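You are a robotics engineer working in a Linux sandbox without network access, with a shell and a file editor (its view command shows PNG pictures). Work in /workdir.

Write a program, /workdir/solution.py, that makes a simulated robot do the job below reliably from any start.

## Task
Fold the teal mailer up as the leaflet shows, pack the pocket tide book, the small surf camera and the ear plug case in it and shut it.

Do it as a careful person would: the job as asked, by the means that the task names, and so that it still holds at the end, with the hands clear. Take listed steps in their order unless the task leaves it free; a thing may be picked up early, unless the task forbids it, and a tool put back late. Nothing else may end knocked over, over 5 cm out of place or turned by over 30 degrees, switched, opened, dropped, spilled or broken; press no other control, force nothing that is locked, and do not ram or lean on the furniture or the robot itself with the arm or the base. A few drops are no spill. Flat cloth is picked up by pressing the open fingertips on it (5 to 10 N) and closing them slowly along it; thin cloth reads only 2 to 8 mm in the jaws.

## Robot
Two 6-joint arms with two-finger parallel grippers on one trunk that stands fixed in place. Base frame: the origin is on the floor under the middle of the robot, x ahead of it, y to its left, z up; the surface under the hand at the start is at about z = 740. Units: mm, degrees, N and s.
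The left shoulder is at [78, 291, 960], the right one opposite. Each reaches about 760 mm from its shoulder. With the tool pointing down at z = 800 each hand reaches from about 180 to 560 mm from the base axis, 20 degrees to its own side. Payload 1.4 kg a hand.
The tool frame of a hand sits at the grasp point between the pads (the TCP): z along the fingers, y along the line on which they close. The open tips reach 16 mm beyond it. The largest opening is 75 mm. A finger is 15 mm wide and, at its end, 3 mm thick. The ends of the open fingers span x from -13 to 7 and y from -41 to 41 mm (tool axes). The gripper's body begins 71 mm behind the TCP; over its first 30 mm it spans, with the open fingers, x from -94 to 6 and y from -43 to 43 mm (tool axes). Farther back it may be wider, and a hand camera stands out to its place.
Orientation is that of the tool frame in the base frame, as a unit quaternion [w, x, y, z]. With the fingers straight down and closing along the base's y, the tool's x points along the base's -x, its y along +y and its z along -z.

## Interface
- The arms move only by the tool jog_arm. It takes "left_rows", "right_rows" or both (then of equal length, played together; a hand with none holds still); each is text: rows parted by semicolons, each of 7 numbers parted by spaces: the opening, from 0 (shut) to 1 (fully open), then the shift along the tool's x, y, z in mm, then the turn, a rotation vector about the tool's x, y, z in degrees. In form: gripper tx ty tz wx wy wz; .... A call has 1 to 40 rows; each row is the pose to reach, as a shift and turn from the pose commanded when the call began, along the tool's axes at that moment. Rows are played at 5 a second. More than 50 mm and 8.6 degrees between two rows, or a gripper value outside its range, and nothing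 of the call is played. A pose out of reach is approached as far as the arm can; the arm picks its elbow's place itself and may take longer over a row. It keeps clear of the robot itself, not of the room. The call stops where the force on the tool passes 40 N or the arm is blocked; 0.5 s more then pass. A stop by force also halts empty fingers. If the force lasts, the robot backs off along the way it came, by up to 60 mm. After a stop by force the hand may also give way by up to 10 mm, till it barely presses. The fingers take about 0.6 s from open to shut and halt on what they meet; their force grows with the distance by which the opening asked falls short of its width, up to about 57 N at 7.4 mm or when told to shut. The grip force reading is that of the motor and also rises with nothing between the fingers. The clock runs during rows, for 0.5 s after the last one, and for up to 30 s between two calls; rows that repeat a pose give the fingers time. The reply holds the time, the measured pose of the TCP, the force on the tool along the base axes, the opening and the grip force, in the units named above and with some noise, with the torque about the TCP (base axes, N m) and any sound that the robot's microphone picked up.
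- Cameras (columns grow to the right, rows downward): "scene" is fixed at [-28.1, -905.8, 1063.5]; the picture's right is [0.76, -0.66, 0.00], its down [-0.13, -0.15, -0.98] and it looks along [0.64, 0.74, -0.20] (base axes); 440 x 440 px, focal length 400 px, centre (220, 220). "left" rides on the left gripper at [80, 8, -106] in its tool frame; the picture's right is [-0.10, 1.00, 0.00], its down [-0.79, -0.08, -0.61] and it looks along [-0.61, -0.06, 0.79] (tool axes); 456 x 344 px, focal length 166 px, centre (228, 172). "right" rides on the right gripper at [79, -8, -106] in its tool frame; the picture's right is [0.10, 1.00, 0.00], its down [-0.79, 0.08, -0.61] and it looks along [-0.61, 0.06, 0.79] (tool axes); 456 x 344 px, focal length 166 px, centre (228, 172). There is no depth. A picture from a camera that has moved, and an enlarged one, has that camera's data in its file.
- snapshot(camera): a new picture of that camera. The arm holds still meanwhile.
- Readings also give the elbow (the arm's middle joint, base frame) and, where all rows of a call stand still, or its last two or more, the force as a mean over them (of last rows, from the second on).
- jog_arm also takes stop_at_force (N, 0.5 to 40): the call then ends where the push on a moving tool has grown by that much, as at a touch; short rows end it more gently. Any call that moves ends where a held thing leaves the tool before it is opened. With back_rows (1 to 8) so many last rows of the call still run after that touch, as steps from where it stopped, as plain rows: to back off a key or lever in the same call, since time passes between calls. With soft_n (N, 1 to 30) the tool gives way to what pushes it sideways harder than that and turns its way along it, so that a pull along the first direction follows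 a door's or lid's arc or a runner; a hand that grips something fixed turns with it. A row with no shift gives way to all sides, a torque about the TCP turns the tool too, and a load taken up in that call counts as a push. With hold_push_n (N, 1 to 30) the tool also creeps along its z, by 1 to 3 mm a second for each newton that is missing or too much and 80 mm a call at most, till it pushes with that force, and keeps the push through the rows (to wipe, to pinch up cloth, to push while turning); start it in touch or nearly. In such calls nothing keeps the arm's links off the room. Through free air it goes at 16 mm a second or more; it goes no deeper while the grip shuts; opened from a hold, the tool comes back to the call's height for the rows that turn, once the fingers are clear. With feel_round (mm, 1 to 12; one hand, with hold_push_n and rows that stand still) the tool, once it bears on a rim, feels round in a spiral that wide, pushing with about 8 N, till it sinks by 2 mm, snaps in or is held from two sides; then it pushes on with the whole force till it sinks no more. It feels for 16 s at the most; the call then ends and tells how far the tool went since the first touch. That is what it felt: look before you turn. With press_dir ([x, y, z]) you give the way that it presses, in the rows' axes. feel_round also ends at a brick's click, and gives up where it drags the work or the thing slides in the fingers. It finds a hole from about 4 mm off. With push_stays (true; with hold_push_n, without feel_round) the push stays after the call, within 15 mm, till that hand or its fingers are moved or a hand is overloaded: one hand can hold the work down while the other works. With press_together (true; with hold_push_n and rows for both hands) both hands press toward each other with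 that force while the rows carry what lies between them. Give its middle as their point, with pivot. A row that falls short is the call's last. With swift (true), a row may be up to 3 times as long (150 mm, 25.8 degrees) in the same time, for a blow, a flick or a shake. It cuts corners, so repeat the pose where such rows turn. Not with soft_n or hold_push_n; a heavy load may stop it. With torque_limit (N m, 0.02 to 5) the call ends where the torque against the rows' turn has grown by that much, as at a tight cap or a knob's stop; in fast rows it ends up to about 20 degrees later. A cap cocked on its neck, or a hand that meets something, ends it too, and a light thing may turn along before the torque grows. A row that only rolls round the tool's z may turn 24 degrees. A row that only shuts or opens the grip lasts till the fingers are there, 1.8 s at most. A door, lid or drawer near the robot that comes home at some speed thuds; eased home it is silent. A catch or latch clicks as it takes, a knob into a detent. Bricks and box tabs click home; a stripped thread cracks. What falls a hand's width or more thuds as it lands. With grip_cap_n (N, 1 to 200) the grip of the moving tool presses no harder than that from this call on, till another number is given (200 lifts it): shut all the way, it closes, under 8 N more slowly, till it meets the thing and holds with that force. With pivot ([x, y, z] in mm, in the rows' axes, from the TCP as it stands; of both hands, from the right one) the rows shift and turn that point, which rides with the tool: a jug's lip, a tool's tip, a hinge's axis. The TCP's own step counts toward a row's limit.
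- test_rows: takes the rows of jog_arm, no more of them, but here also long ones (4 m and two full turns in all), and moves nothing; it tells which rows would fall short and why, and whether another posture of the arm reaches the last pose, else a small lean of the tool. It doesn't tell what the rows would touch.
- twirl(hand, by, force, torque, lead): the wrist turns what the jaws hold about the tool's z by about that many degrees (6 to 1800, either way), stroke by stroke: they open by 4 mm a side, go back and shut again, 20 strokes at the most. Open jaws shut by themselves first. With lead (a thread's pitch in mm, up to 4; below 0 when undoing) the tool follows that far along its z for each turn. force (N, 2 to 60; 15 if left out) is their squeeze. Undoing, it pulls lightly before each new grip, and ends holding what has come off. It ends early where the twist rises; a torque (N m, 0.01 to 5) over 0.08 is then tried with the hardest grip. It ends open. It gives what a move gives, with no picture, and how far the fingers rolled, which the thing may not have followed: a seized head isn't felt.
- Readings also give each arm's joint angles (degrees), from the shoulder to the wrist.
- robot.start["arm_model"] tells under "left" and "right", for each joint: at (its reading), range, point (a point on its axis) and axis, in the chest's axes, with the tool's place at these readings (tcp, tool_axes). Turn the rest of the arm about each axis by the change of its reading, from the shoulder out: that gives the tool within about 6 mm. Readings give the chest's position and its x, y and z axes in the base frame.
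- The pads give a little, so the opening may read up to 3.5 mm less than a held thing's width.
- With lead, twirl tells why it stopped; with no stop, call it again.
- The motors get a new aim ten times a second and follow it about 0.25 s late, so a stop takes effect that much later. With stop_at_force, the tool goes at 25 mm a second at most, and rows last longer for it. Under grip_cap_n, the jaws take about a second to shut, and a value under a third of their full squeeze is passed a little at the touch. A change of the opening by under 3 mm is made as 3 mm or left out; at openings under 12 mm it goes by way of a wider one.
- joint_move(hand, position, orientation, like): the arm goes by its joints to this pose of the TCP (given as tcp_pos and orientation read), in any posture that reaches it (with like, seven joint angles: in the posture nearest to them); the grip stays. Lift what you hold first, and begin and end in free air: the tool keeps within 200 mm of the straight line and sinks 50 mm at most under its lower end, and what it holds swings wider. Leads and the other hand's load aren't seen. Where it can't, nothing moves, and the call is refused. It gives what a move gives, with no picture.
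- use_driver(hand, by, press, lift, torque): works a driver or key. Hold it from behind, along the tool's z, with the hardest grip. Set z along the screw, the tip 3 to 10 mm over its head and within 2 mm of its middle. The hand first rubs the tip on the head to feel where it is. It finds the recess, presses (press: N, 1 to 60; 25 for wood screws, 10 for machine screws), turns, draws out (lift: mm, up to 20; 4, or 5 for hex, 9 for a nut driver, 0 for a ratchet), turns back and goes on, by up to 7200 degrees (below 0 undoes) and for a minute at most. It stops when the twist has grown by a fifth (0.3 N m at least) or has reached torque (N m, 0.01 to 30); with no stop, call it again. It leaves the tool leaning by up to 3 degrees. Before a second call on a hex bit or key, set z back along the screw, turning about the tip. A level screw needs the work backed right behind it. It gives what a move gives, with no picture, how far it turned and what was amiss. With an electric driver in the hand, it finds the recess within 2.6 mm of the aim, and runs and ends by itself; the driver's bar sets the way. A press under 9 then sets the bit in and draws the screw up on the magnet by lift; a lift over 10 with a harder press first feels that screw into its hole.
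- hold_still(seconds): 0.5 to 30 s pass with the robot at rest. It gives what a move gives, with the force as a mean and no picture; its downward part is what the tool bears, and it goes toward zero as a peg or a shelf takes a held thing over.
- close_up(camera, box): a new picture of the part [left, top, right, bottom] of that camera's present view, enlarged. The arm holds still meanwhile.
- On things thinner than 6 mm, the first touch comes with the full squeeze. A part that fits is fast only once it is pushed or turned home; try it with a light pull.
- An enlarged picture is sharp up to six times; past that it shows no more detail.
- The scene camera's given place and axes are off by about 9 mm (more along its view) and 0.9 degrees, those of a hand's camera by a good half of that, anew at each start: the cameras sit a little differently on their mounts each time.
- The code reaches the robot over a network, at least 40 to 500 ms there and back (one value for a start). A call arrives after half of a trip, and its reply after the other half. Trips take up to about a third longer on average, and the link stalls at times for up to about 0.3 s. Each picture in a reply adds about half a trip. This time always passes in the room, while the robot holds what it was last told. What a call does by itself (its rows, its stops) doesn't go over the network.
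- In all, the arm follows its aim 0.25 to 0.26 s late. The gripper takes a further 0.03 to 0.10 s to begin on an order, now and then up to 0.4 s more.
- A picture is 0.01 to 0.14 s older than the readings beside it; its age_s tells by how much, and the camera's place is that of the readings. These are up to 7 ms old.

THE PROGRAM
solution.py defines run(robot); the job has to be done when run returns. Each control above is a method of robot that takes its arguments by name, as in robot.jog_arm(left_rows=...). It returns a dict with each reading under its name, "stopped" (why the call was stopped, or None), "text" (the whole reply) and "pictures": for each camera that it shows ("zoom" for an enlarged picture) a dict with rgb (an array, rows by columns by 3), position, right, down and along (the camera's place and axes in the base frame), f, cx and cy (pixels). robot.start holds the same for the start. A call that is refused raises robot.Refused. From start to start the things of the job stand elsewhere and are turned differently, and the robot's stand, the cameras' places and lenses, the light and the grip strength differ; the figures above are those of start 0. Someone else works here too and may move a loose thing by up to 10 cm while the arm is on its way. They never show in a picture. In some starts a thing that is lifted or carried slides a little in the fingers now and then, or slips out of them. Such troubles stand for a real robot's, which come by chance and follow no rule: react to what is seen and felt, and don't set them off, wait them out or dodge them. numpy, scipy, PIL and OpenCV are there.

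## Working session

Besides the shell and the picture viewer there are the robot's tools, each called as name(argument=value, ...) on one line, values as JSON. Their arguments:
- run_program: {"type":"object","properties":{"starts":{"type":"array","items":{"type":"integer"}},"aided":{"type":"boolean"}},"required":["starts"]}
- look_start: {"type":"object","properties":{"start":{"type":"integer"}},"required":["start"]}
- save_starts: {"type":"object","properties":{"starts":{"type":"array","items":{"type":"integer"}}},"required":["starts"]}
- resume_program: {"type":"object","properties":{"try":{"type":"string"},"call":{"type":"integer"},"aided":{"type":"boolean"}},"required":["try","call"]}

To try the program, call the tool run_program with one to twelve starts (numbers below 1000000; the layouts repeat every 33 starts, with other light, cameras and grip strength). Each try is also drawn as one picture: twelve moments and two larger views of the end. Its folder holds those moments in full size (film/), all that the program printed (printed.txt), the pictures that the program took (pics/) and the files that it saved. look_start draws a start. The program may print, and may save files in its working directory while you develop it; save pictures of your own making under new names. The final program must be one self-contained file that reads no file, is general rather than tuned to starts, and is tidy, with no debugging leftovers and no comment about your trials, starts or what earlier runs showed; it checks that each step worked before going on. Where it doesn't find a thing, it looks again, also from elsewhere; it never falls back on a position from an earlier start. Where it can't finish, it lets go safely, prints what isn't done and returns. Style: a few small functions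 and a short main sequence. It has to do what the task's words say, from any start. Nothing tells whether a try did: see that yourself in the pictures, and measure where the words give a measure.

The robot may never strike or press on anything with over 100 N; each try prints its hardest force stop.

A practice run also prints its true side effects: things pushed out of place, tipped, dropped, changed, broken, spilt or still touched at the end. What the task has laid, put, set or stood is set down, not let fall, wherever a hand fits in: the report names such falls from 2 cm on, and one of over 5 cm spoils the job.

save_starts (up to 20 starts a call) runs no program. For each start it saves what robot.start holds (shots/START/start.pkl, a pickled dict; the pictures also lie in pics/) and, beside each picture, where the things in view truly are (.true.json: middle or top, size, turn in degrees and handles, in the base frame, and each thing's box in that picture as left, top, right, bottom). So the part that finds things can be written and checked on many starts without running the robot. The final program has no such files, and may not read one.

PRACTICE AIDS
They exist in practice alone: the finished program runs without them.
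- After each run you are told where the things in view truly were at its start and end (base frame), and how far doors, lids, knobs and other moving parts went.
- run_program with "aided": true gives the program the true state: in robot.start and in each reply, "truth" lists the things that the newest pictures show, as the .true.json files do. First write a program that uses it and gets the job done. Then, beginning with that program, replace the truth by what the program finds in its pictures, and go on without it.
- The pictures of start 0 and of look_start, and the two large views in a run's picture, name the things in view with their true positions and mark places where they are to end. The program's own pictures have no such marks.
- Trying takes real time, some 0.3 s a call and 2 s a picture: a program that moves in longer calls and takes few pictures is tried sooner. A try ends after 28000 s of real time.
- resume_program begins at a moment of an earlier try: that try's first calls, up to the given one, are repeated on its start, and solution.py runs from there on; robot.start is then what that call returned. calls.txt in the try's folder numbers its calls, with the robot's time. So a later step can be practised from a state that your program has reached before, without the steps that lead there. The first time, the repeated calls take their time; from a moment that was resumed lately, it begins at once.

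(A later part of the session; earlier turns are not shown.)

```bash
cd /workdir/dev; cat model.py vis.py survey.py
```

```text
# ---------------------------------------------------------------- the mailer

BOARD = 2.8


def box(x0, x1, y0, y1):
    return [(x0, y0), (x1, y0), (x1, y1), (x0, y1)]


def panels():
    """Each panel's parent, a point on its crease, the way it extends from there, and its outline.

    The mailer's frame lies under the middle of its floor: x to its right, y toward the lid."""
    tuck = [(75, 221.7), (75, 258), (72, 269), (65, 276), (55, 279)]
    table = {"floor": (None, (0, 0), X, box(-90.7, 90.7, -54, 54)),
             "front": ("floor", (0, -54), -Y, box(-87.4, 87.4, -117, -54)),
             "back": ("floor", (0, 54), Y, box(-87.4, 87.4, 54, 117)),
             "lid": ("back", (0, 117), Y, box(-80.5, 80.5, 117, 221.7)),
             "tuck": ("lid", (0, 221.7), Y, tuck + [(-x, y) for x, y in tuck[::-1]])}
    ear = vec((87.4, 57.5), (133, 57.5), (136, 60), (136, 100), (111, 113.5), (87.4, 115))
    wing = vec((80, 118), (92, 121), (105, 130), (118, 144), (131, 163), (131, 196), (80, 213))
    inner = vec((160.5, -51), (222.5, -49), (222.5, 49), (160.5, 51))
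    for s in (1, -1):
        for name, parent, crease, shape in (("front ear", "front", 87.4, ear * (1, -1)), ("back ear", "back", 87.4, ear),
                                            ("wing", "lid", 79.6, wing), ("outer", "floor", 90.7, box(90.7, 153.8, -56, 56)),
                                            ("top", ("outer", s), 153.8, box(153.8, 160.5, -52, 52)),
                                            ("inner", ("top", s), 160.5, inner)):
            table[name, s] = (parent, (s * crease, 0), s * X, np.asarray(shape) * (s, 1))
    return {name: (parent, vec(*at, BOARD / 2), way, np.c_[shape, np.full(len(shape), BOARD / 2)])
            for name, (parent, at, way, shape) in table.items()}


PANELS = panels()
CREASES = [name for name in PANELS if name != "floor"]


class Mailer:
    """Where the mailer lies and how far each crease is folded."""

    def __init__(self, x, y, yaw):
        self.state = {"x": x, "y": y, "yaw": yaw, **{name: 0.0 for name in CREASES}}

    def __getitem__(self, name):
        return self.state[name]

    def but(self, changes):
        other = Mailer(0, 0, 0)
        other.state = {**self.state, **changes}
        return other

    @property
    def frame(self):
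        return on_table(self["x"], self["y"], self["yaw"])

    def poses(self):
        """For each panel, the pose that takes its points on the flat blank to where they are now."""
        poses = {"floor": self.frame}
        for name in CREASES:
            parent, at, way, _ = PANELS[name]
            R = turn(self[name] * vec(way[1], -way[0], 0))
            poses[name] = poses[parent] @ pose(R, at - R @ at)
        return poses

    def shapes(self):
        return {name: apply(T, PANELS[name][3]) for name, T in self.poses().items()}


def rim_points(step=6):
    """Points along the edges of all panels: their panel, place, and the way out of the panel."""
    owners, points, outs = [], [], []
    for index, (_, _, _, shape) in enumerate(PANELS.values()):
        for a, b in zip(shape, np.roll(shape, -1, 0)):
            count, out = int(np.linalg.norm(b - a) / step), unit(np.cross(b - a, Z))
            for k in range(count):
                owners.append(index)
                points.append(a + (b - a) * (k + 0.5) / count)
                outs.append(out * np.sign(out @ (a - shape.mean(0))))
    return np.array(owners), np.array(points), np.array(outs)


RIM_OWNER, RIM, RIM_OUT = rim_points()


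def rim(mailer, points=RIM):
    """Where these points, one for each of the rim's, are on the folded mailer."""
    T = np.array(list(mailer.poses().values()))[RIM_OWNER]
    return np.einsum("nij,...nj->...ni", T[:, :3, :3], points) + T[:, :3, 3]


# ---------------------------------------------------------------- seeing

WHOLE, UPPER = (0, 0, 456, 344), (114, 0, 342, 172)     # parts of a hand camera's view; the upper is free of the hand


def camera_pose(picture):
    return pose(np.array([picture["right"], picture["down"], picture["along"]]).T, picture["position"])


class View:
    """A picture and the place from which it was taken."""

    def __init__(self, picture, at):
        self.rgb = np.array(picture["rgb"], np.float32)
        self.f, self.centre, self.at = picture["f"], vec(picture["cx"], picture["cy"]) - 0.5, at

    def pixels(self, points, at=None):
        local = apply(inv(self.at if at is None else at), points)
        return self.centre + self.f * local[..., :2] / np.maximum(local[..., 2:], 1e-3)

    def colours(self, pixels):
        """Colours at a 2-D array of pixels; NaN outside of the picture and on the hand."""
        pixels = np.clip(pixels, -9, 9999).astype(np.float32)
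        return cv2.remap(self.rgb, pixels[..., 0], pixels[..., 1], cv2.INTER_LINEAR, borderValue=(np.nan,) * 3)

    def on_plane(self, pixel, z):
        ray = self.at[:3, :3] @ vec(*(pixel - self.centre) / self.f, 1)
        return self.at[:3, 3] + ray * (z - self.at[2, 3]) / ray[2]


def look(arm, part=WHOLE):
    """What a hand's camera sees, with the hand itself blanked out."""
    if part == WHOLE:
        reply = arm.robot.snapshot(camera=arm.name)
    else:
        reply = arm.robot.close_up(camera=arm.name, box=list(part))
    picture = reply["pictures"][arm.name if part == WHOLE else "zoom"]
    q = inverse(arm.side, camera_pose(picture) @ inv(arm.stated))
    view = View(picture, arm.camera(q))
    view.arm, view.q = arm, q
    finger = vec((8, -3, 3), (-6, -3, 3), (8, 6, 3), (-6, 6, 3), (10, -3, -78), (-95, -3, -78), (10, 28, -78), (10, 20, -50))
    palm = [(x, y, -75) for x, y in ((12, -64), (12, 64), (-400, -300), (-400, 300))]
    for shape in (palm, *[(finger + Y * arm.width / 2) * (1, side, 1) for side in (1, -1)]):
        cv2.fillConvexPoly(view.rgb, cv2.convexHull(view.pixels(shape, arm.lens).astype(np.int32)), (np.nan,) * 3)
    return view if keep(view, reply) else view


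def tealness(rgb):
    return (rgb[..., 1] - rgb[..., 0]) / (rgb[..., 1] + rgb[..., 0] + 20)


def sight_fingers(arm, zooms):
    """Set the camera's place on the hand by where the ends of the open fingers show in enlarged pictures."""
    view = View(zooms[0], arm.lens)
    light = cv2.GaussianBlur(np.max([np.asarray(zoom["rgb"], np.float32).max(2) for zoom in zooms], 0), (0, 0), 1)
    ends = vec((4.5, -38.4, 0), (4.5, 38.4, 0))
    found = []
    for u, v in view.pixels(ends).astype(int):
        left = max(u - 45, 0)
        patch = light[:v + 90, left:u + 45]
        dark = patch < 0.6 * np.percentile(patch, 5) + 0.4 * np.median(patch[:v - 40])
        labels = cv2.connectedComponents(dark.astype(np.uint8))[1]
        rows, columns = np.nonzero(labels == np.bincount(labels[-1][dark[-1]], minlength=1).argmax())
        found.append((left + columns[rows <= rows.min() + 1].mean(), rows.min()))
    fit = least_squares(lambda shift: (view.pixels(ends + shift) - found).ravel(), np.zeros(3))
    if np.linalg.norm(fit.x) > 15 or np.abs(fit.fun).max() > 5:
        return False
    arm.lens = pose(p=-fit.x) @ arm.lens
    return True


def depth(eye, points, mailer):
    """How far behind each point the line of sight through it first meets the mailer."""
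    first = np.full(len(points), np.inf)
    for name, T in mailer.poses().items():
        shape, start, ends = PANELS[name][3], apply(inv(T), eye), apply(inv(T), points)
        share = (BOARD / 2 * (1 + np.sign(start[2])) - start[2]) / (ends[:, 2] - start[2] + 1e-9)
        at = start[:2] + share[:, None] * (ends[:, :2] - start[:2])
        sides = np.roll(shape, -1, 0)[:, :2] - shape[:, :2]
        cross = sides[:, 0] * (at[:, None, 1] - shape[:, 1]) - sides[:, 1] * (at[:, None, 0] - shape[:, 0])
        first = np.where((share > 0) & (np.all(cross >= 0, 1) | np.all(cross <= 0, 1)), np.minimum(first, share), first)
    return (first - 1) * np.linalg.norm(points - eye, axis=1)


def trace(view, mailer, span):
    """Match the panels' edges to borders of teal at most span pixels off.

    For each rim point: its place on the face in view, the border's pixel and normal, and the evidence (-1 to 1)."""
    eye = view.at[:3, 3]
    points, above = rim(mailer, np.array([RIM, RIM + Z]))
    face = RIM + np.sign(np.sum((above - points) * (eye - points), 1))[:, None] * Z * BOARD / 2
    pixels, along, within = view.pixels(rim(mailer, np.array([face, face + np.cross(RIM_OUT, Z), face - 4 * RIM_OUT])))
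    normals = (along - pixels)[:, ::-1] * (1, -1)
    normals *= np.sign(np.sum(normals * (pixels - within), 1))[:, None] / (np.linalg.norm(normals, axis=1, keepdims=True) + 1e-9)
    width = max(int(span * 0.7), 4)
    steps = np.arange(-2 * span - width, 2 * span + width) / 2 + 0.25
    colours = view.colours(pixels[:, None] + steps[:, None] * normals[:, None])
    before, beyond = depth(eye, np.concatenate(rim(mailer, np.array([face - RIM_OUT, face + 5 * RIM_OUT]))), mailer).reshape(2, -1)
    seen = ~np.isnan(colours).any((1, 2)) & (before > -3) & (beyond > 8)
    means = np.lib.stride_tricks.sliding_window_view(np.nan_to_num(colours), width, 1).mean(-1)
    inner, outer = means[:, :-width], means[:, width:]
    offsets = np.arange(-2 * span, 2 * span + 1) / 2
    drop = np.clip((tealness(inner) - tealness(outer) - 0.08) / 0.1, 0, 1) * (tealness(inner) > 0.08)
    step = np.maximum((inner - outer) @ vec(-1, 1, 0), 0) * drop
    best = (step * (1 - 0.7 * (offsets / span) ** 2)).argmax(1)
    peak = np.maximum(step - 0.7 * step[np.arange(len(best)), best, None], 0) * (np.abs(offsets - offsets[best, None]) <= width / 2)
    offset = peak @ offsets / (peak.sum(1) + 1e-9)
    evidence = drop[np.arange(len(best)), best] * (1 - (offset / span) ** 2) - (tealness(inner).max(1) < 0.08)
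    return face, pixels + offset[:, None] * normals, normals, evidence * seen


def misses(view, mailer, traced, at):
    """By how many pixels the edges miss the borders that they were matched to."""
    face, found, normals, evidence = traced
    return np.sum((view.pixels(rim(mailer, face), at) - found) * normals, 1)[evidence > 0.2]


def place_camera(view, mailer):
    """Find where the camera truly is by the mailer's edges; tell whether they then fit well."""
    for span in (24, 14, 8, 5, 3):
        traced = trace(view, mailer, span)
        if np.sum(traced[3] > 0.2) < 60:
            return False
        fit = least_squares(lambda x: misses(view, mailer, traced, view.at @ small(x)), np.zeros(6), loss="cauchy", f_scale=span / 6)
        view.at = view.at @ small(fit.x)
    return np.mean(np.abs(fit.fun) < 1) > 0.55 and np.sum(traced[3] < -0.5) < 0.15 * len(fit.fun)


def refine(views, mailer, creases, spans):
    """Fit the mailer's place and these creases to the nearest borders, letting each camera shift a little."""
    names, told = ["x", "y", "yaw", *creases], [view.at for view in views]
    start = np.r_[[mailer[name] for name in names], np.zeros(6 * len(views))]
    spread, x = np.r_[[15] * len(names), [2, 2, 2, 0.3, 0.3, 0.3] * len(views)], 0 * start

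    def settle(x):
        for view, at, by in zip(views, told, x[len(names):].reshape(-1, 6)):
            view.at = at @ small(by)
        return mailer.but(dict(zip(names, start + x)))

    def misfit(x):
        moved = settle(x)
        miss = np.concatenate([misses(view, moved, traced, view.at) for view, traced in zip(views, traces)])
        return np.r_[x / spread, np.arctan(miss / 2) * 0.6]

    for span in spans:
        traces = [trace(view, settle(x), span) for view in views]
        x = least_squares(misfit, x, x_scale=spread, max_nfev=10).x
    return settle(x)


def agreement(views, mailer, span=5):
    return sum(trace(view, mailer, span)[3].sum() for view in views)


def cover(views, mailer):
    """By how many pixels the teal outweighs the rest within the mailer's silhouette."""
    shapes, total = mailer.shapes().values(), 0
    for view in views:
        mask = np.zeros(view.teal.shape, np.uint8)
        for shape in shapes:
            cv2.fillConvexPoly(mask, (np.clip(view.pixels(shape), -3000, 3000) * 8).astype(np.int32), 1, shift=4)
        total += 4 * view.teal[mask > 0].sum()
    return total


def climb(views, mailer, names, steps):
    """Change these of the mailer's measures, by ever smaller steps, while its silhouette fits better."""
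    best = cover(views, mailer)
    for step in steps:
        before = -np.inf
        while best > before + 50:
            before = best
            for name in names:
                for change in vec(step, -step) * (1 if name in ("x", "y") else 0.5):
                    moved = mailer.but({name: mailer[name] + change})
                    score = cover(views, moved)
                    if score > best + 15:
                        best, mailer = score, moved
                        break
    return mailer


def scan(views, mailer, name):
    """The angle of a crease, over its whole range, that fits best."""
    trials = [mailer.but({name: angle}) for angle in range(-20, 130, 3)]
    return max(trials, key=lambda m: cover(views, m) / 40 + agreement(views, m) - abs(m[name] - mailer[name]) / 50)


def fit_mailer(views, guess, creases):
    """The mailer's place and the angles of these creases."""
    place = ["x", "y", "yaw"]
    for view in views:
        view.teal = np.nan_to_num(np.clip((tealness(view.rgb[::2, ::2]) - 0.06) / 0.06, -1, 1))
    coarse = guess
    for name in creases:
        coarse = max((coarse.but({name: angle}) for angle in (coarse[name], *range(0, 91, 15))), key=lambda m: cover(views, m) // 500)
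    mailer = max((climb(views, start, place, (32, 16, 8, 4)) for start in (guess, coarse)), key=lambda m: cover(views, m))
    mailer = climb(views, mailer, place + list(creases), (8, 4, 2))
    own = [climb([view], mailer, place[:2], (4, 2, 1)) for view in views]
    mailer = mailer.but({name: np.mean([each[name] for each in own]) for name in place[:2]})
    for view, each in zip(views, own):
        view.at = mailer.frame @ inv(each.frame) @ view.at
    mailer = refine(views, mailer, [], (6,))
    for name in creases:
        mailer = scan(views, mailer, name)
    return refine(views, mailer, creases, (6, 4))


def table_map(views, feature, z, step):
    """Mean of a colour feature over the views, on a grid at height z: rows along x from 100, columns along y from -700."""
    grid = np.stack(np.meshgrid(np.arange(100, 850, step), np.arange(-700, 900, step), [z], indexing="ij"), -1)[:, :, 0]
    colours = np.array([view.colours(view.pixels(grid)) for view in views])
    seen = ~np.isnan(colours[..., 0])
    return (np.sum(feature(np.nan_to_num(colours)) * seen, 0) / (seen.sum(0) + 0.1)).astype(np.float32)


def find_blank(views, step=5):
    """The flat blank's place: where its shape best covers what is teal."""
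    teal = table_map(views, lambda rgb: np.clip((tealness(rgb) - 0.06) / 0.08, -1, 1), TABLE + BOARD, step)
    teal, best = np.pad(teal, 64), (-np.inf,)
    for yaw in range(-180, 180, 4):
        stencil = np.zeros((129, 129), np.uint8)
        for shape in Mailer(0, 0, yaw).shapes().values():
            cv2.fillConvexPoly(stencil, np.round(shape[:, 1::-1] / step + 64).astype(np.int32), 1)
        stencil = 2.0 * stencil - cv2.dilate(stencil, np.ones((9, 9)))
        _, score, _, (column, row) = cv2.minMaxLoc(cv2.matchTemplate(teal, stencil.astype(np.float32), cv2.TM_CCORR))
        best = max(best, (score / np.abs(stencil).sum(), 100 + row * step, column * step - 700, yaw))
    return Mailer(*best[1:]) if best[0] > 0.25 else None


def calibrate(arms, views, mailer):
    """Fit both arms' errors and the blank's place to views whose cameras were placed by the blank."""
    spread = vec(*[3] * 6, 3, 3, 3, 0.7, 0.7, 0.7, 0.5, 0.5, 0.5, 3, 3, 4)

    def misfit(x):
        blank, both = on_table(*x[:3]) @ inv(mailer.frame), x[3:].reshape(2, -1)
        rest = list(both / spread)
        for view in views:
            errors = both[arms.index(view.arm)]
            miss = inv(blank @ view.at @ inv(pose(turn(errors[12:15])) @ view.arm.lens)) @ view.arm.true_pose(view.q, errors)
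            rest += [miss[:3, 3] / 1.2, turn_of(miss[:3, :3]) / 0.4]
        return np.concatenate(rest)

    fit = least_squares(misfit, np.r_[mailer["x"], mailer["y"], mailer["yaw"], arms[0].errors, arms[1].errors], loss="soft_l1", f_scale=1.5)
    for arm, errors in zip(arms, fit.x[3:].reshape(2, -1)):
        arm.errors = errors
        arm.aim = arm.at
    note("calibration", len(views), fit.x[3:21], fit.x[21:], fit.fun[36:].reshape(-1, 6).std(0) * [1.2, 1.2, 1.2, .4, .4, .4])
    return Mailer(*fit.x[:3])
def slanted(side, lean, pitch=0, roll=0):
    """Fingers down, leaning in from the arm's own side, tipped forward by pitch and rolled."""
    return turn(-side * lean * X) @ turn(-pitch * Y) @ turn(-side * roll * Z) @ FLIP


def park(arm):
    T = pose(slanted(arm.side, 0, 5), (270, 380 * arm.side, 975))
    if np.abs(arm.aim - T).max() > 0.1:
        arm.jump(T)


def overview(arm):
    """Two pictures that show all of the table on the arm's side."""
    views = []
    for pitch, x, z in ((-12, 290, 920), (20, 440, 1000)):
        arm.jump(pose(slanted(arm.side, 0, pitch), (x, 310 * arm.side, z)))
        views.append(look(arm))
    park(arm)
    return views


def viewpoint(arm, mailer, height=0):
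    """A pose from which the camera looks down on the mailer, at a point this high above its floor."""
    R = turn(-35 * arm.side * Z) @ slanted(arm.side, 0, 14 + height / 7)
    return pose(R, (mailer["x"] - 55, mailer["y"] + 37 * arm.side, TABLE + 268))


def calibration_views(arm, mailer):
    """Look at the flat blank from many postures."""
    middle = np.clip(apply(mailer.frame, (0, 60, 0)), (360, -40, 0), (470, 120, 999))
    poses = [pose(slanted(arm.side, lean, pitch, roll), middle + vec(*shift) * (1, arm.side, 1)) for lean, pitch, roll, shift in (
        (0, 0, 0, (-90, 60, 180)), (25, 20, 0, (-40, 0, 130)), (0, 25, 50, (-20, 70, 150)), (15, 0, 100, (0, 40, 140)),
        (50, 0, 85, (20, 20, 130)), (40, -10, 40, (-40, 60, 110)), (65, 15, 0, (-50, 90, 100)), (35, 0, -25, (-70, 10, 130)))]
    views, zooms = [], []
    for T in poses + [viewpoint(arm, Mailer(*middle[:2], 0))]:
        arm.jump(T)
        zooms.append(arm.robot.close_up(camera=arm.name, box=[162, 115, 294, 215])["pictures"]["zoom"])
        views.append(look(arm))
    before = arm.lens
    note("sight", sight_fingers(arm, zooms), (arm.lens - before)[:3, 3])
    park(arm)
    return views


def is_wood(rgb):
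    return (rgb[..., 0] > 80) & (tealness(rgb) < -0.03) & (rgb[..., 2] < 0.78 * rgb[..., 0])


def table_edge(views):
    """How far ahead the table begins."""
    wood = table_map(views, lambda rgb: is_wood(rgb) * 1.0, TABLE, 4)[:75, 90:330] > 0.5
    teal = table_map(views, lambda rgb: (tealness(rgb) > 0.08) * 1.0, TABLE, 4)[:75, 90:330] > 0.5
    return 100 + 4 * np.cumsum(0.5 * (~teal).sum(1) - wood.sum(1)).argmax() + 6


def survey(arms):
    """Find the flat blank and the table's edge, and calibrate both arms."""
    for arm in arms:
        arm.stated = arm.lens = inv(arm.sensed) @ camera_pose(arm.robot.start["pictures"][arm.name])
        park(arm)
    wide = [view for arm in arms for view in overview(arm)]
    mailer = find_blank(wide)
    if mailer is None:
        raise Trouble("the mailer is not in sight")
    views = [view for arm in arms for view in calibration_views(arm, mailer)]
    for _ in range(2):
        placed = [view for view in views if place_camera(view, mailer)]
        mailer = calibrate(arms, placed, mailer)
        for view in views + wide:
            view.at = view.arm.camera(view.q)
    if min(sum(view.arm is arm for view in placed) for arm in arms) < 6:
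        raise Trouble("the mailer did not show clearly")
    return mailer, wide
```

```bash
cd /workdir/dev; cat fold.py slide.py items.py
```

```text
# ---------------------------------------------------------------- folding

class Station:
    """A frame under the middle of the mailer's floor, with its axes about those of the robot."""

    def __init__(self, mailer):
        self.frame = mailer.frame @ pose(turn(-90 * round(mailer["yaw"] / 90) * Z))

    def hand(self, arm, at, lean=0, pitch=0, roll=0, yaw=0):
        return self.frame @ pose(turn(yaw * Z) @ slanted(arm.side, lean, pitch, roll), at)

    def way(self, direction):
        return self.frame[:3, :3] @ direction


def raised(T, height):
    return pose(p=height * Z) @ T


def ray(side, angle):
    """The direction of a flap that lay out to this side and is folded up by the angle."""
    return vec(0, side * np.cos(np.radians(angle)), np.sin(np.radians(angle)))


def press(arm, T, force, opening=0):
    """Come down on the board or the table, gently, and push on it."""
    arm.move((raised(T, 10), opening), rest=0)
    play({arm: arm.plan([(T, opening, -2 * Z)], 18) + arm.plan([(T, opening, force * Z), (T, opening, force)], 40)})
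    note('  touch', arm.name, force[2], '%.1f' % (apply(arm.at, [(x, y * (opening / 2 + 2), 0) for x in (-5, 4.5) for y in (1, -1)])[:, 2].min() - TABLE))


def touch(arm, T, force, opening=0, above=60):
    arm.jump(raised(T, above))
    press(arm, T, force, opening)


def lift(arm, height=70):
    arm.move(raised(arm.aim, 10), raised(arm.aim, height), speed=100, rest=0)


def get_under(arm, station, x, edge, opening=30):
    """Push the outer finger against a flat flap's edge, and twist its corner in under it."""
    arm.bearing, push = vec(0, arm.side * opening / 2, 0), station.way(-7.5 * arm.side * Y)

    def pad(y, z, lean=12, pitch=-4, yaw=-6):
        return station.hand(arm, (x, arm.side * y, z), lean, pitch, 0, arm.side * yaw) @ pose(p=-arm.bearing)

    touch(arm, pad(edge + 9, 1), -5 * Z, opening, 40)
    felt = apply(arm.at, arm.bearing)[2] - TABLE
    arm.move((pad(edge, felt - 4), opening, push - 3 * Z), speed=30)
    arm.move(*[(pad(edge, felt - 2, *slant), opening, push + 2 * Z) for slant in ((), (22, 27, 0), (45, 28, 15))], speed=55)
    arm.move((pad(edge - 15, felt + 6, 48, 10, 5), opening, Z), speed=60)


def sweep(arm, station, x, crease, path, opening=0, lean=50, speed=80):
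    """Take the outer finger's end along (angle, radius, force) about a crease."""
    arm.bearing = vec(0, arm.side * opening / 2, 0)
    arm.move(*[(station.hand(arm, (x, arm.side * crease, BOARD / 2) + radius * ray(arm.side, angle), lean) @ pose(p=-arm.bearing),
                opening, station.way(force * ray(arm.side, angle + 90))) for angle, radius, force in path], speed=speed)


def backed(T, distance):
    return T @ pose(p=-distance * Z)


def hold_floor(arm, station, force=14):
    """Press on the floor between the standing walls."""
    T = station.hand(arm, (-10, arm.side * 12, 4), 16, 25)
    arm.jump(station.hand(arm, (-70, arm.side * 190, 150), 22, 25))
    arm.move((raised(T, 100), 0), (raised(T, 40), 0), speed=160, rest=0)
    press(arm, T, -force * Z)


def fold_back(arm, holder, station, angle):
    """Raise the lid and with it the back wall, and bend that far enough past square that it stays up."""
    touch(holder, station.hand(holder, (0, -25, 4), 58), vec(0, 1, -15))
    if angle < 12:
        get_under(arm, station, 0, 279)
        sweep(arm, station, 0, 54, [(a, 205, 1.5) for a in range(10, 51, 5)], 30)
        sweep(arm, station, 0, 54, [(35, 207, 0), (20, 210, 0), (12, 250, 0)], 30)
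    else:
        arm.jump(station.hand(arm, (0, 310, 90), 50))
    sweep(arm, station, 0, 54, [(12, 250, 0), (12, 250, 0), (10, 200, 0)])
    sweep(arm, station, 0, 54, [(a, 200, 1.5) for a in range(20, 81, 10)] + [(80, 150, 2), (80, 100, 3), (85, 55, 4)]
          + [(a, 52, 5) for a in range(95, 166, 10)])
    watch(arm.robot.hold_still(seconds=10), [arm])
    sweep(arm, station, 0, 54, [(a, 52, 0) for a in (150, 120, 90, 60)] + [(45, 150, 0)])
    lift(holder)
    park(arm)


def fold_front(arm, holder, station, angle):
    """Raise the front wall in the same way, while the other hand reaches over the lid to hold the floor."""
    over = [station.hand(holder, (-110, 170, 255), 0, 25), station.hand(holder, (-110, -10, 255), 0, 25),
            station.hand(holder, (-90, -10, 120), 0, 20), station.hand(holder, (-40, 9, 64), -3, 20)]
    holder.jump(over[0])
    holder.move(*[(T, 0) for T in over[1:]], speed=160)
    press(holder, station.hand(holder, (-40, 15, 4), -3, 20), vec(0, -2.5, -14))
    if angle < 25:
        get_under(arm, station, 25, 117)
    else:
        arm.jump(station.hand(arm, (25, -170, 70), 50))
        sweep(arm, station, 25, 54, [(10, 100, 0), (15, 52, 0)], 30)
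    sweep(arm, station, 25, 54, [(a, 52, 4.5) for a in range(20, 91, 10)], 30)
    sweep(arm, station, 25, 54, [(a, 48, 5) for a in (100, 110, 120, 130, 145, 155, 165)], 30, 62, 35)
    watch(arm.robot.hold_still(seconds=10), [arm])
    sweep(arm, station, 25, 54, [(a, 50, 0) for a in (150, 120, 90, 60)] + [(45, 120, 0)], 30, 62)
    park(arm)
    holder.move(raised(holder.aim, 10), *over[::-1], speed=160)


def set_mailer(arm, mailer, goal):
    """Take the front wall between the jaws, set it upright and bring the mailer to the goal."""
    held = pose(turn((90 - 90 * arm.side) * Z) @ slanted(arm.side, 0, 10), (-25 * arm.side, -55, 38))
    grip = mailer.frame @ held
    arm.jump(raised(grip, 215) @ pose(turn(-12 * Y)))
    arm.move((raised(grip, 60), 50), speed=160, rest=0)
    arm.move((grip, 50), speed=80)
    arm.move((grip, 0), rest=3)
    arm.move(*[between(mailer.frame, goal, share) @ held for share in np.linspace(0, 1, 10)], rest=3)
    arm.move((arm.at, 30), rest=2)
    arm.move(raised(arm.aim, 70), pose(slanted(arm.side, 20, 20), apply(goal, (-150 * arm.side, -90, 170))), rest=0)


def fold_ear(arm, station, end, peak=150, dwell=8):
    """Push an ear of the front (end -1) or back (end 1) wall in, far enough past square that it stays."""
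    def at(angle, force):
        c, s = np.cos(np.radians(angle)), np.sin(np.radians(angle))
        along, push = vec(-end * s, arm.side * c, 0), vec(-end * c, -arm.side * s, 0)
        late = np.clip((angle - 95) / 60, 0, 1)
        slant = (60 - 10 * late, 10, 0, 45 * late * arm.side) if end > 0 else (60, np.clip(angle / 6, 0, 14))
        return station.hand(arm, vec(end * 54, arm.side * 87.4, np.interp(angle, (0, 90, 150), (21, 30, 24))) + 36 * along - 5 * push, *slant), 0, station.way(force * push)

    arm.bearing = np.zeros(3)
    start = station.hand(arm, (end * 54 + (42 if end > 0 else -30), arm.side * 128, 24), 60)
    arm.jump(raised(backed(start, 70), 30))
    arm.move((backed(start, 50), 0), start, rest=0)
    arm.move(*[at(angle, 1.5) for angle in range(-10, 91, 20)], speed=80)
    arm.move(*[at(angle, 2) for angle in np.linspace(100, peak, 6)], speed=80)
    watch(arm.robot.hold_still(seconds=dwell), [arm])
    arm.move(*[at(angle, 0) for angle in (140, 115, 90, 65)], backed(at(65, 0)[0], 60), speed=110, rest=0)


def release_floor(arm, station):
    lift(arm, 100)
    arm.move(station.hand(arm, (-70, arm.side * 190, 150), 22, 25), speed=200, rest=0)


def erect(arm, station, end):
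    """Push the front (end -1) or back (end 1) wall upright from outside."""
    def at(x):
        return station.hand(arm, (end * x, arm.side * 72, 45), 60, -6 if end > 0 else 18)

    start = at(115 if end > 0 else 88)
    arm.jump(raised(backed(start, 90), 20))
    arm.move((backed(start, 70), 0), start, rest=0)
    arm.move((at(56), 0, station.way(-1.5 * end * X)), speed=50, rest=15)
    arm.move(start, backed(start, 90), rest=0)


def raise_side(arm, station):
    """Fold an outer side wall up against the ears."""
    get_under(arm, station, 0, 222.5)
    sweep(arm, station, 0, 90.7, [(a, 118, 1.5) for a in range(15, 91, 5)], 30, 54)
    sweep(arm, station, 0, 90.7, [(a, 120, 0) for a in (70, 50, 35)] + [(25, 130, 0), (20, 175, 0)], 30, 54, 120)


def roll_wall(arm, station):
    """Push a raised side wall upright and fold its inner half over till it points into the box."""
    side = arm.side

    def pushing(centre, radius, angle, force, lean, pitch=25, opening=0, x=-8):
        at = vec(x, side * centre[0], centre[1]) + radius * ray(side, angle)
        T = station.hand(arm, at, lean, pitch) @ pose(p=side * opening / 2 * Y)
        return T, opening, station.way(force * ray(side, angle + 90))

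    arm.bearing = np.zeros(3)
    arm.jump(pushing((90.7, 1.4), 190, 25, 0, 50, 10)[0])
    arm.move(pushing((90.7, 1.4), 170, 18, 0, 50, 8), pushing((90.7, 1.4), 110, 20, 0, 50, 8), rest=0)
    arm.move(*[pushing((90.7, 1.4), 110, a, 1.5, 50, min(a / 2.5, 25)) for a in range(30, 91, 10)], speed=80)
    arm.bearing = vec(0, side * 15, 0)
    arm.move(*[pushing((90.7, 64.5), 46, a, 2.5, 50 - (a - 90) / 3, 25 + (a - 90) / 3, min(a - 80, 66), -8 + 0.6 * (a - 90))
               for a in range(100, 151, 10)], speed=60)
    arm.move(*[pushing((88, 66), 44, a, 3, 22, 45, 66, 28) for a in range(160, 181, 10)], speed=60)


def lock_wall(arm, station):
    """Close the jaws round a side wall, and press on its top with the palm till the tabs click into the floor."""
    def jaws(inner, opening, z, force, lean=0):
        T = station.hand(arm, (30, arm.side * inner, z), lean, 45) @ pose(p=arm.side * opening / 2 * Y)
        return T, opening, -force * Z

    arm.move(jaws(44, 62, 60, 3, 10), jaws(45, 54, 52, 3), speed=40)
    arm.move(jaws(47, 50, 40, 3), jaws(54, 42, 32, 3), speed=30)
    arm.move(jaws(63, 32, 28, 2), jaws(72, 21, 26, 1), speed=20)
    arm.bearing = vec(4, 0, -80)
    for _ in range(3):
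        heard = arm.move(jaws(87.4, 0, 22, 0), speed=20, rest=5, grip_cap_n=200)["text"]
        heard += arm.move(jaws(87.4, 0, 22, 0), rest=2, grip_cap_n=7)["text"]
        heard += arm.move(jaws(87.4, 0, 15, 8), jaws(87.4, 0, 14, 23), speed=18, rest=4)["text"]
        arm.move(jaws(87.4, 0, 16, 2), speed=40)
        if "click" in heard:
            break
    else:
        raise Trouble("the tabs of a side wall did not click")
    arm.move((arm.at, 30), rest=3, grip_cap_n=200)
    arm.bearing = np.zeros(3)
    lift(arm, 80)
# ---------------------------------------------------------------- sliding the flat blank

# pairs of opposite inner corners, each with its way out, and the sense of turning that the pair drives best
NOTCHES = [((136, -56), (1, -1), (-136, 56), (-1, 1), 1), ((136, 56), (1, 1), (-136, -56), (-1, -1), -1),
           ((78, 218), (1, 0.4), (-136, -56), (-1, -1), -1), ((-78, 218), (-1, 0.4), (136, -56), (1, -1), 1)]


def upright(arm, point):
    """The most upright pose in which the fingers' ends reach a point, or None."""
    away = np.degrees(np.arctan2(point[1] - 300 * arm.side, point[0] - 60))
    for pitch in sorted(range(-20, 41, 2), key=abs):
        T = pose(turn(0.7 * away * Z) @ slanted(arm.side, 0, pitch), point)
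        if arm.reaches(T) and arm.reaches(raised(T, 45)):
            return T


def squeezing(arms, place, corners, edge, gap=5):
    """Both hands' poses in two opposite corners of the blank, if they can be there."""
    poses = [upright(arm, apply(on_table(*place), (*(corner + gap * vec(*out)), 1.5))) for arm, (corner, out) in zip(arms, corners)]
    if poses[0] is None or poses[1] is None or min(T[0, 3] for T in poses) < edge + 12:
        return None
    apart = poses[0][:3, 3] - poses[1][:3, 3]
    return poses if apart[1] > 0.3 * abs(apart[0]) else None


def room(place):
    """How far the flat blank stays from the robot's axis."""
    return np.linalg.norm(apply(on_table(*place), RIM)[:, :2], axis=1).min()


def stroke(arms, start, goal, edge):
    """The pair of corners and the blank's places with which it gets nearest to the goal in one go."""
    best = (0, None, None)
    change = vec(goal[0] - start[0], goal[1] - start[1], wrap(goal[2] - start[2]))
    for a, a_out, b, b_out, sense in NOTCHES:
        most = 180 if sense * change[2] > 0 else 50
        for corners in (((a, a_out), (b, b_out)), ((b, b_out), (a, a_out))):
            if squeezing(arms, start, corners, edge, 13) is None:
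                continue
            places = [start]
            for part in (change * (1, 1, 0), np.clip(change[2], -most, most) * Z):
                count = int(np.linalg.norm(part * (1, 1, 2.5)) / 12) + 1
                for _ in range(count):
                    place = places[-1] + part / count
                    if squeezing(arms, place, corners, edge) is None or room(place) < min(room(start), 112):
                        break
                    places.append(place)
            gain = np.linalg.norm((places[-1] - start) * (1, 1, 2.5))
            if gain > best[0] + 10:
                best = (gain, corners, places)
    return best[1:]


def slide(arms, corners, places, edge):
    """Cage the blank between two fingertips in its corners and take it along."""
    for arm, T in zip(arms, squeezing(arms, places[0], corners, edge, 13)):
        touch(arm, T, -3 * Z, above=45)
    rows = {arm: [] for arm in arms}
    for index, place in enumerate(places[:1] + places[1:]):
        poses = squeezing(arms, place, corners, edge)
        for arm, T, other in zip(arms, poses, poses[::-1]):
            drag = 2 * unit(T[:3, 3] - arm.aim[:3, 3] + 1e-3 * X) * (1, 1, 0)
            rows[arm] += arm.plan([(T, 0, drag + unit(other[:3, 3] - T[:3, 3]) - 3 * Z)], 130 if index else 30)
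        count = max(len(part) for part in rows.values())
        rows = {arm: part + part[-1:] * (count - len(part)) for arm, part in rows.items()}
    play(rows, rest=2)
    away = squeezing(arms, places[-1], corners, edge - 20, 13) or poses
    play({arm: arm.plan([raised(T, 3)], 40) + arm.plan([raised(T, 45)], 100) for arm, T in zip(arms, away)})


# ---------------------------------------------------------------- the things to pack

SIZES = {"book": (80, 52, 16), "case": (46, 46, 18), "camera": (58, 40, 24)}
# width in the jaws, the hand's pitch and lean, and where it goes down in the mailer and is slid to
PACKING = {"book": (52, 32, 10, (2, -34), (5, -43)),
           "case": (46, 42, 0, (18, 28), (29, 28)),
           "camera": (58, 18, 0, (-23, 24), (-21, 24))}


def has_colour(name, rgb, wood):
    """Which pixels have a thing's colour, judged beside that of the table."""
    red, green, blue = np.moveaxis(np.nan_to_num(rgb / wood, nan=1), -1, 0)
    if name == "book":
        return (green < 0.62 * red) & (red > 0.25)
    if name == "case":
        return (blue < 0.55 * green) & (green > 0.7 * red) & (red > 0.3)
    return (red < 0.33) & (green < 0.42) & (green < 2 * red + 0.06)


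def wood_colour(views):
    pixels = np.concatenate([view.rgb[::4, ::4].reshape(-1, 3) for view in views])
    return np.percentile(pixels[is_wood(np.nan_to_num(pixels))], 65, 0)


def spot(name, views, edge):
    """Roughly where a thing lies, or None."""
    wood, step = wood_colour(views), 3
    colour = table_map(views, lambda rgb: has_colour(name, rgb, wood) * 1.0, TABLE + 12, step)
    bare = table_map(views, lambda rgb: (is_wood(rgb) | (tealness(rgb) > 0.1)) * 1.0, TABLE, step)
    radius = np.hypot(*np.mgrid[-24:25, -24:25]) * step
    disc, ring = [cv2.filter2D(layer, -1, (mask / mask.sum()).astype(np.float32))
                  for layer, mask in ((colour, radius < 22), (bare, (radius > 52) & (radius < 70)))]
    score = (disc * np.minimum(ring, 0.7))[int(edge - 100) // step:]
    row, column = np.unravel_index(score.argmax(), score.shape)
    return vec(edge + row * step, column * step - 700) if score.max() > 0.12 else None


def locate(name, view, near, wood, floor=TABLE):
    """A thing's place (x, y, yaw) by the outline of its colour near a point, or None."""
    length, width, height = SIZES[name]
    mask = cv2.morphologyEx(has_colour(name, view.rgb, wood).astype(np.uint8), cv2.MORPH_OPEN, np.ones((2, 2)))
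    count, labels, stats, middles = cv2.connectedComponentsWithStats(cv2.morphologyEx(mask, cv2.MORPH_CLOSE, np.ones((9, 9))))
    fits = []
    for index in np.argsort(-stats[1:, 4])[:4] + 1:
        middle = view.on_plane(middles[index], floor + height)
        if np.linalg.norm(middle[:2] - near[:2]) > 130:
            continue
        around = np.radians(np.arange(0, 360, 12))
        ways = np.c_[np.cos(around), np.sin(around)]
        shape = ways * 23 if name == "case" else vec(*box(-length / 2, length / 2, -width / 2, width / 2))
        corners = [(*corner, z) for corner in shape for z in (floor - TABLE, floor - TABLE + height)]
        found = (np.argwhere(labels == index)[:, ::-1] @ ways.T).max(0) + 0.5
        scale = np.linalg.norm(view.at[:3, 3] - middle) / view.f
        for yaw in (0, 45, 90, 135):
            fit = least_squares(lambda place: ((view.pixels(apply(on_table(*place), corners)) @ ways.T).max(0) - found) * scale,
                                (*middle[:2], yaw), loss="soft_l1", max_nfev=25)
            fits.append((np.abs(fit.fun).mean(), *fit.x))
    note("  located", name, vec(*min(fits)) if fits else None)
    return vec(*min(fits)[1:]) if fits and min(fits)[0] < 4 else None


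def gripping(arm, point, yaw, pitch, lean=0):
    """The pose with the pads' middle a little above a point."""
    return pose(turn(yaw * Z) @ slanted(arm.side, lean, pitch), point + 9 * Z) @ pose(p=(1, 0, 5))


def grasp(arm, name, place, packing=False):
    """A pose from which the jaws close on a thing, and the thing's width in them; for packing, as it must be held then."""
    x, y, yaw = place
    away = np.degrees(np.arctan2(y - 300 * arm.side, x - 60))
    holds = {"book": [(yaw + by, 52) for by in (0, 180)], "case": [(away + by, 46) for by in (0, 45, -45, 90, -90)],
             "camera": [(yaw + by, 58 if by % 180 else 40) for by in ((90, 270) if packing else (0, 90, 180, 270))]}[name]
    holds.sort(key=lambda hold: abs(wrap(hold[0] - away)))
    for skew, lean in [(0, 0)] + ([] if packing else [(skew, lean) for skew in (0, 12, -12, 24, -24) for lean in (0, 8, -8)]):
        for pitch in [PACKING[name][1]] if packing else (0, 10, -10, 20, -20, 30, 38, 45):
            for yaw, width in holds:
                T = gripping(arm, vec(x, y, TABLE + abs(lean) / 3), yaw + skew, pitch, lean)
                if arm.reaches(T) and arm.reaches(raised(T, 35)):
                    return T, width
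    return None, 0


def hover(arm, T):
    """Look at a pose from a little way back along the fingers."""
    arm.jump(backed(T, 75))
    return look(arm, (114, 20, 342, 192))


def take(arm, name, T, width):
    arm.move((backed(T, 20), 75), speed=80, rest=0)
    arm.move(T, (T, 0), speed=40, rest=4)
    if abs(arm.width - width) > 7:
        raise Trouble(f"the {name} was not between the jaws")
    arm.carrying = True
    arm.move(raised(T, 10), speed=40, rest=0)


def set_down(arm, T):
    arm.move(raised(T, 5), speed=60, rest=0)
    arm.move(T, speed=18)
    arm.carrying = False
    arm.move((T, 75), rest=3)
    lift(arm)


def stow(arm, station, name):
    """Carry the held thing into the mailer and set it down at its place."""
    width, pitch, lean, first, last = PACKING[name]

    def at(place, z):
        return station.frame @ gripping(arm, vec(*place, BOARD + z + width / 2 * np.sin(np.radians(lean))), 0, pitch, arm.side * lean)

    arm.move(raised(arm.aim, 22), speed=60, rest=0)
    arm.move(at((-40, arm.side * 190), 30), at((-30, arm.side * 170), 80), at(first, 80), speed=150)
    arm.move(at(first, 6), speed=60, rest=0)
    arm.move(at(first, 1), at(last, 0), speed=18)
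    arm.carrying = False
    arm.move((at(last, 0), width + 8), rest=3)
    arm.move(at(last, 30), speed=50, rest=0)
    arm.move(at(first, 85), at((-50, arm.side * 170), 110), speed=150, rest=0)
```

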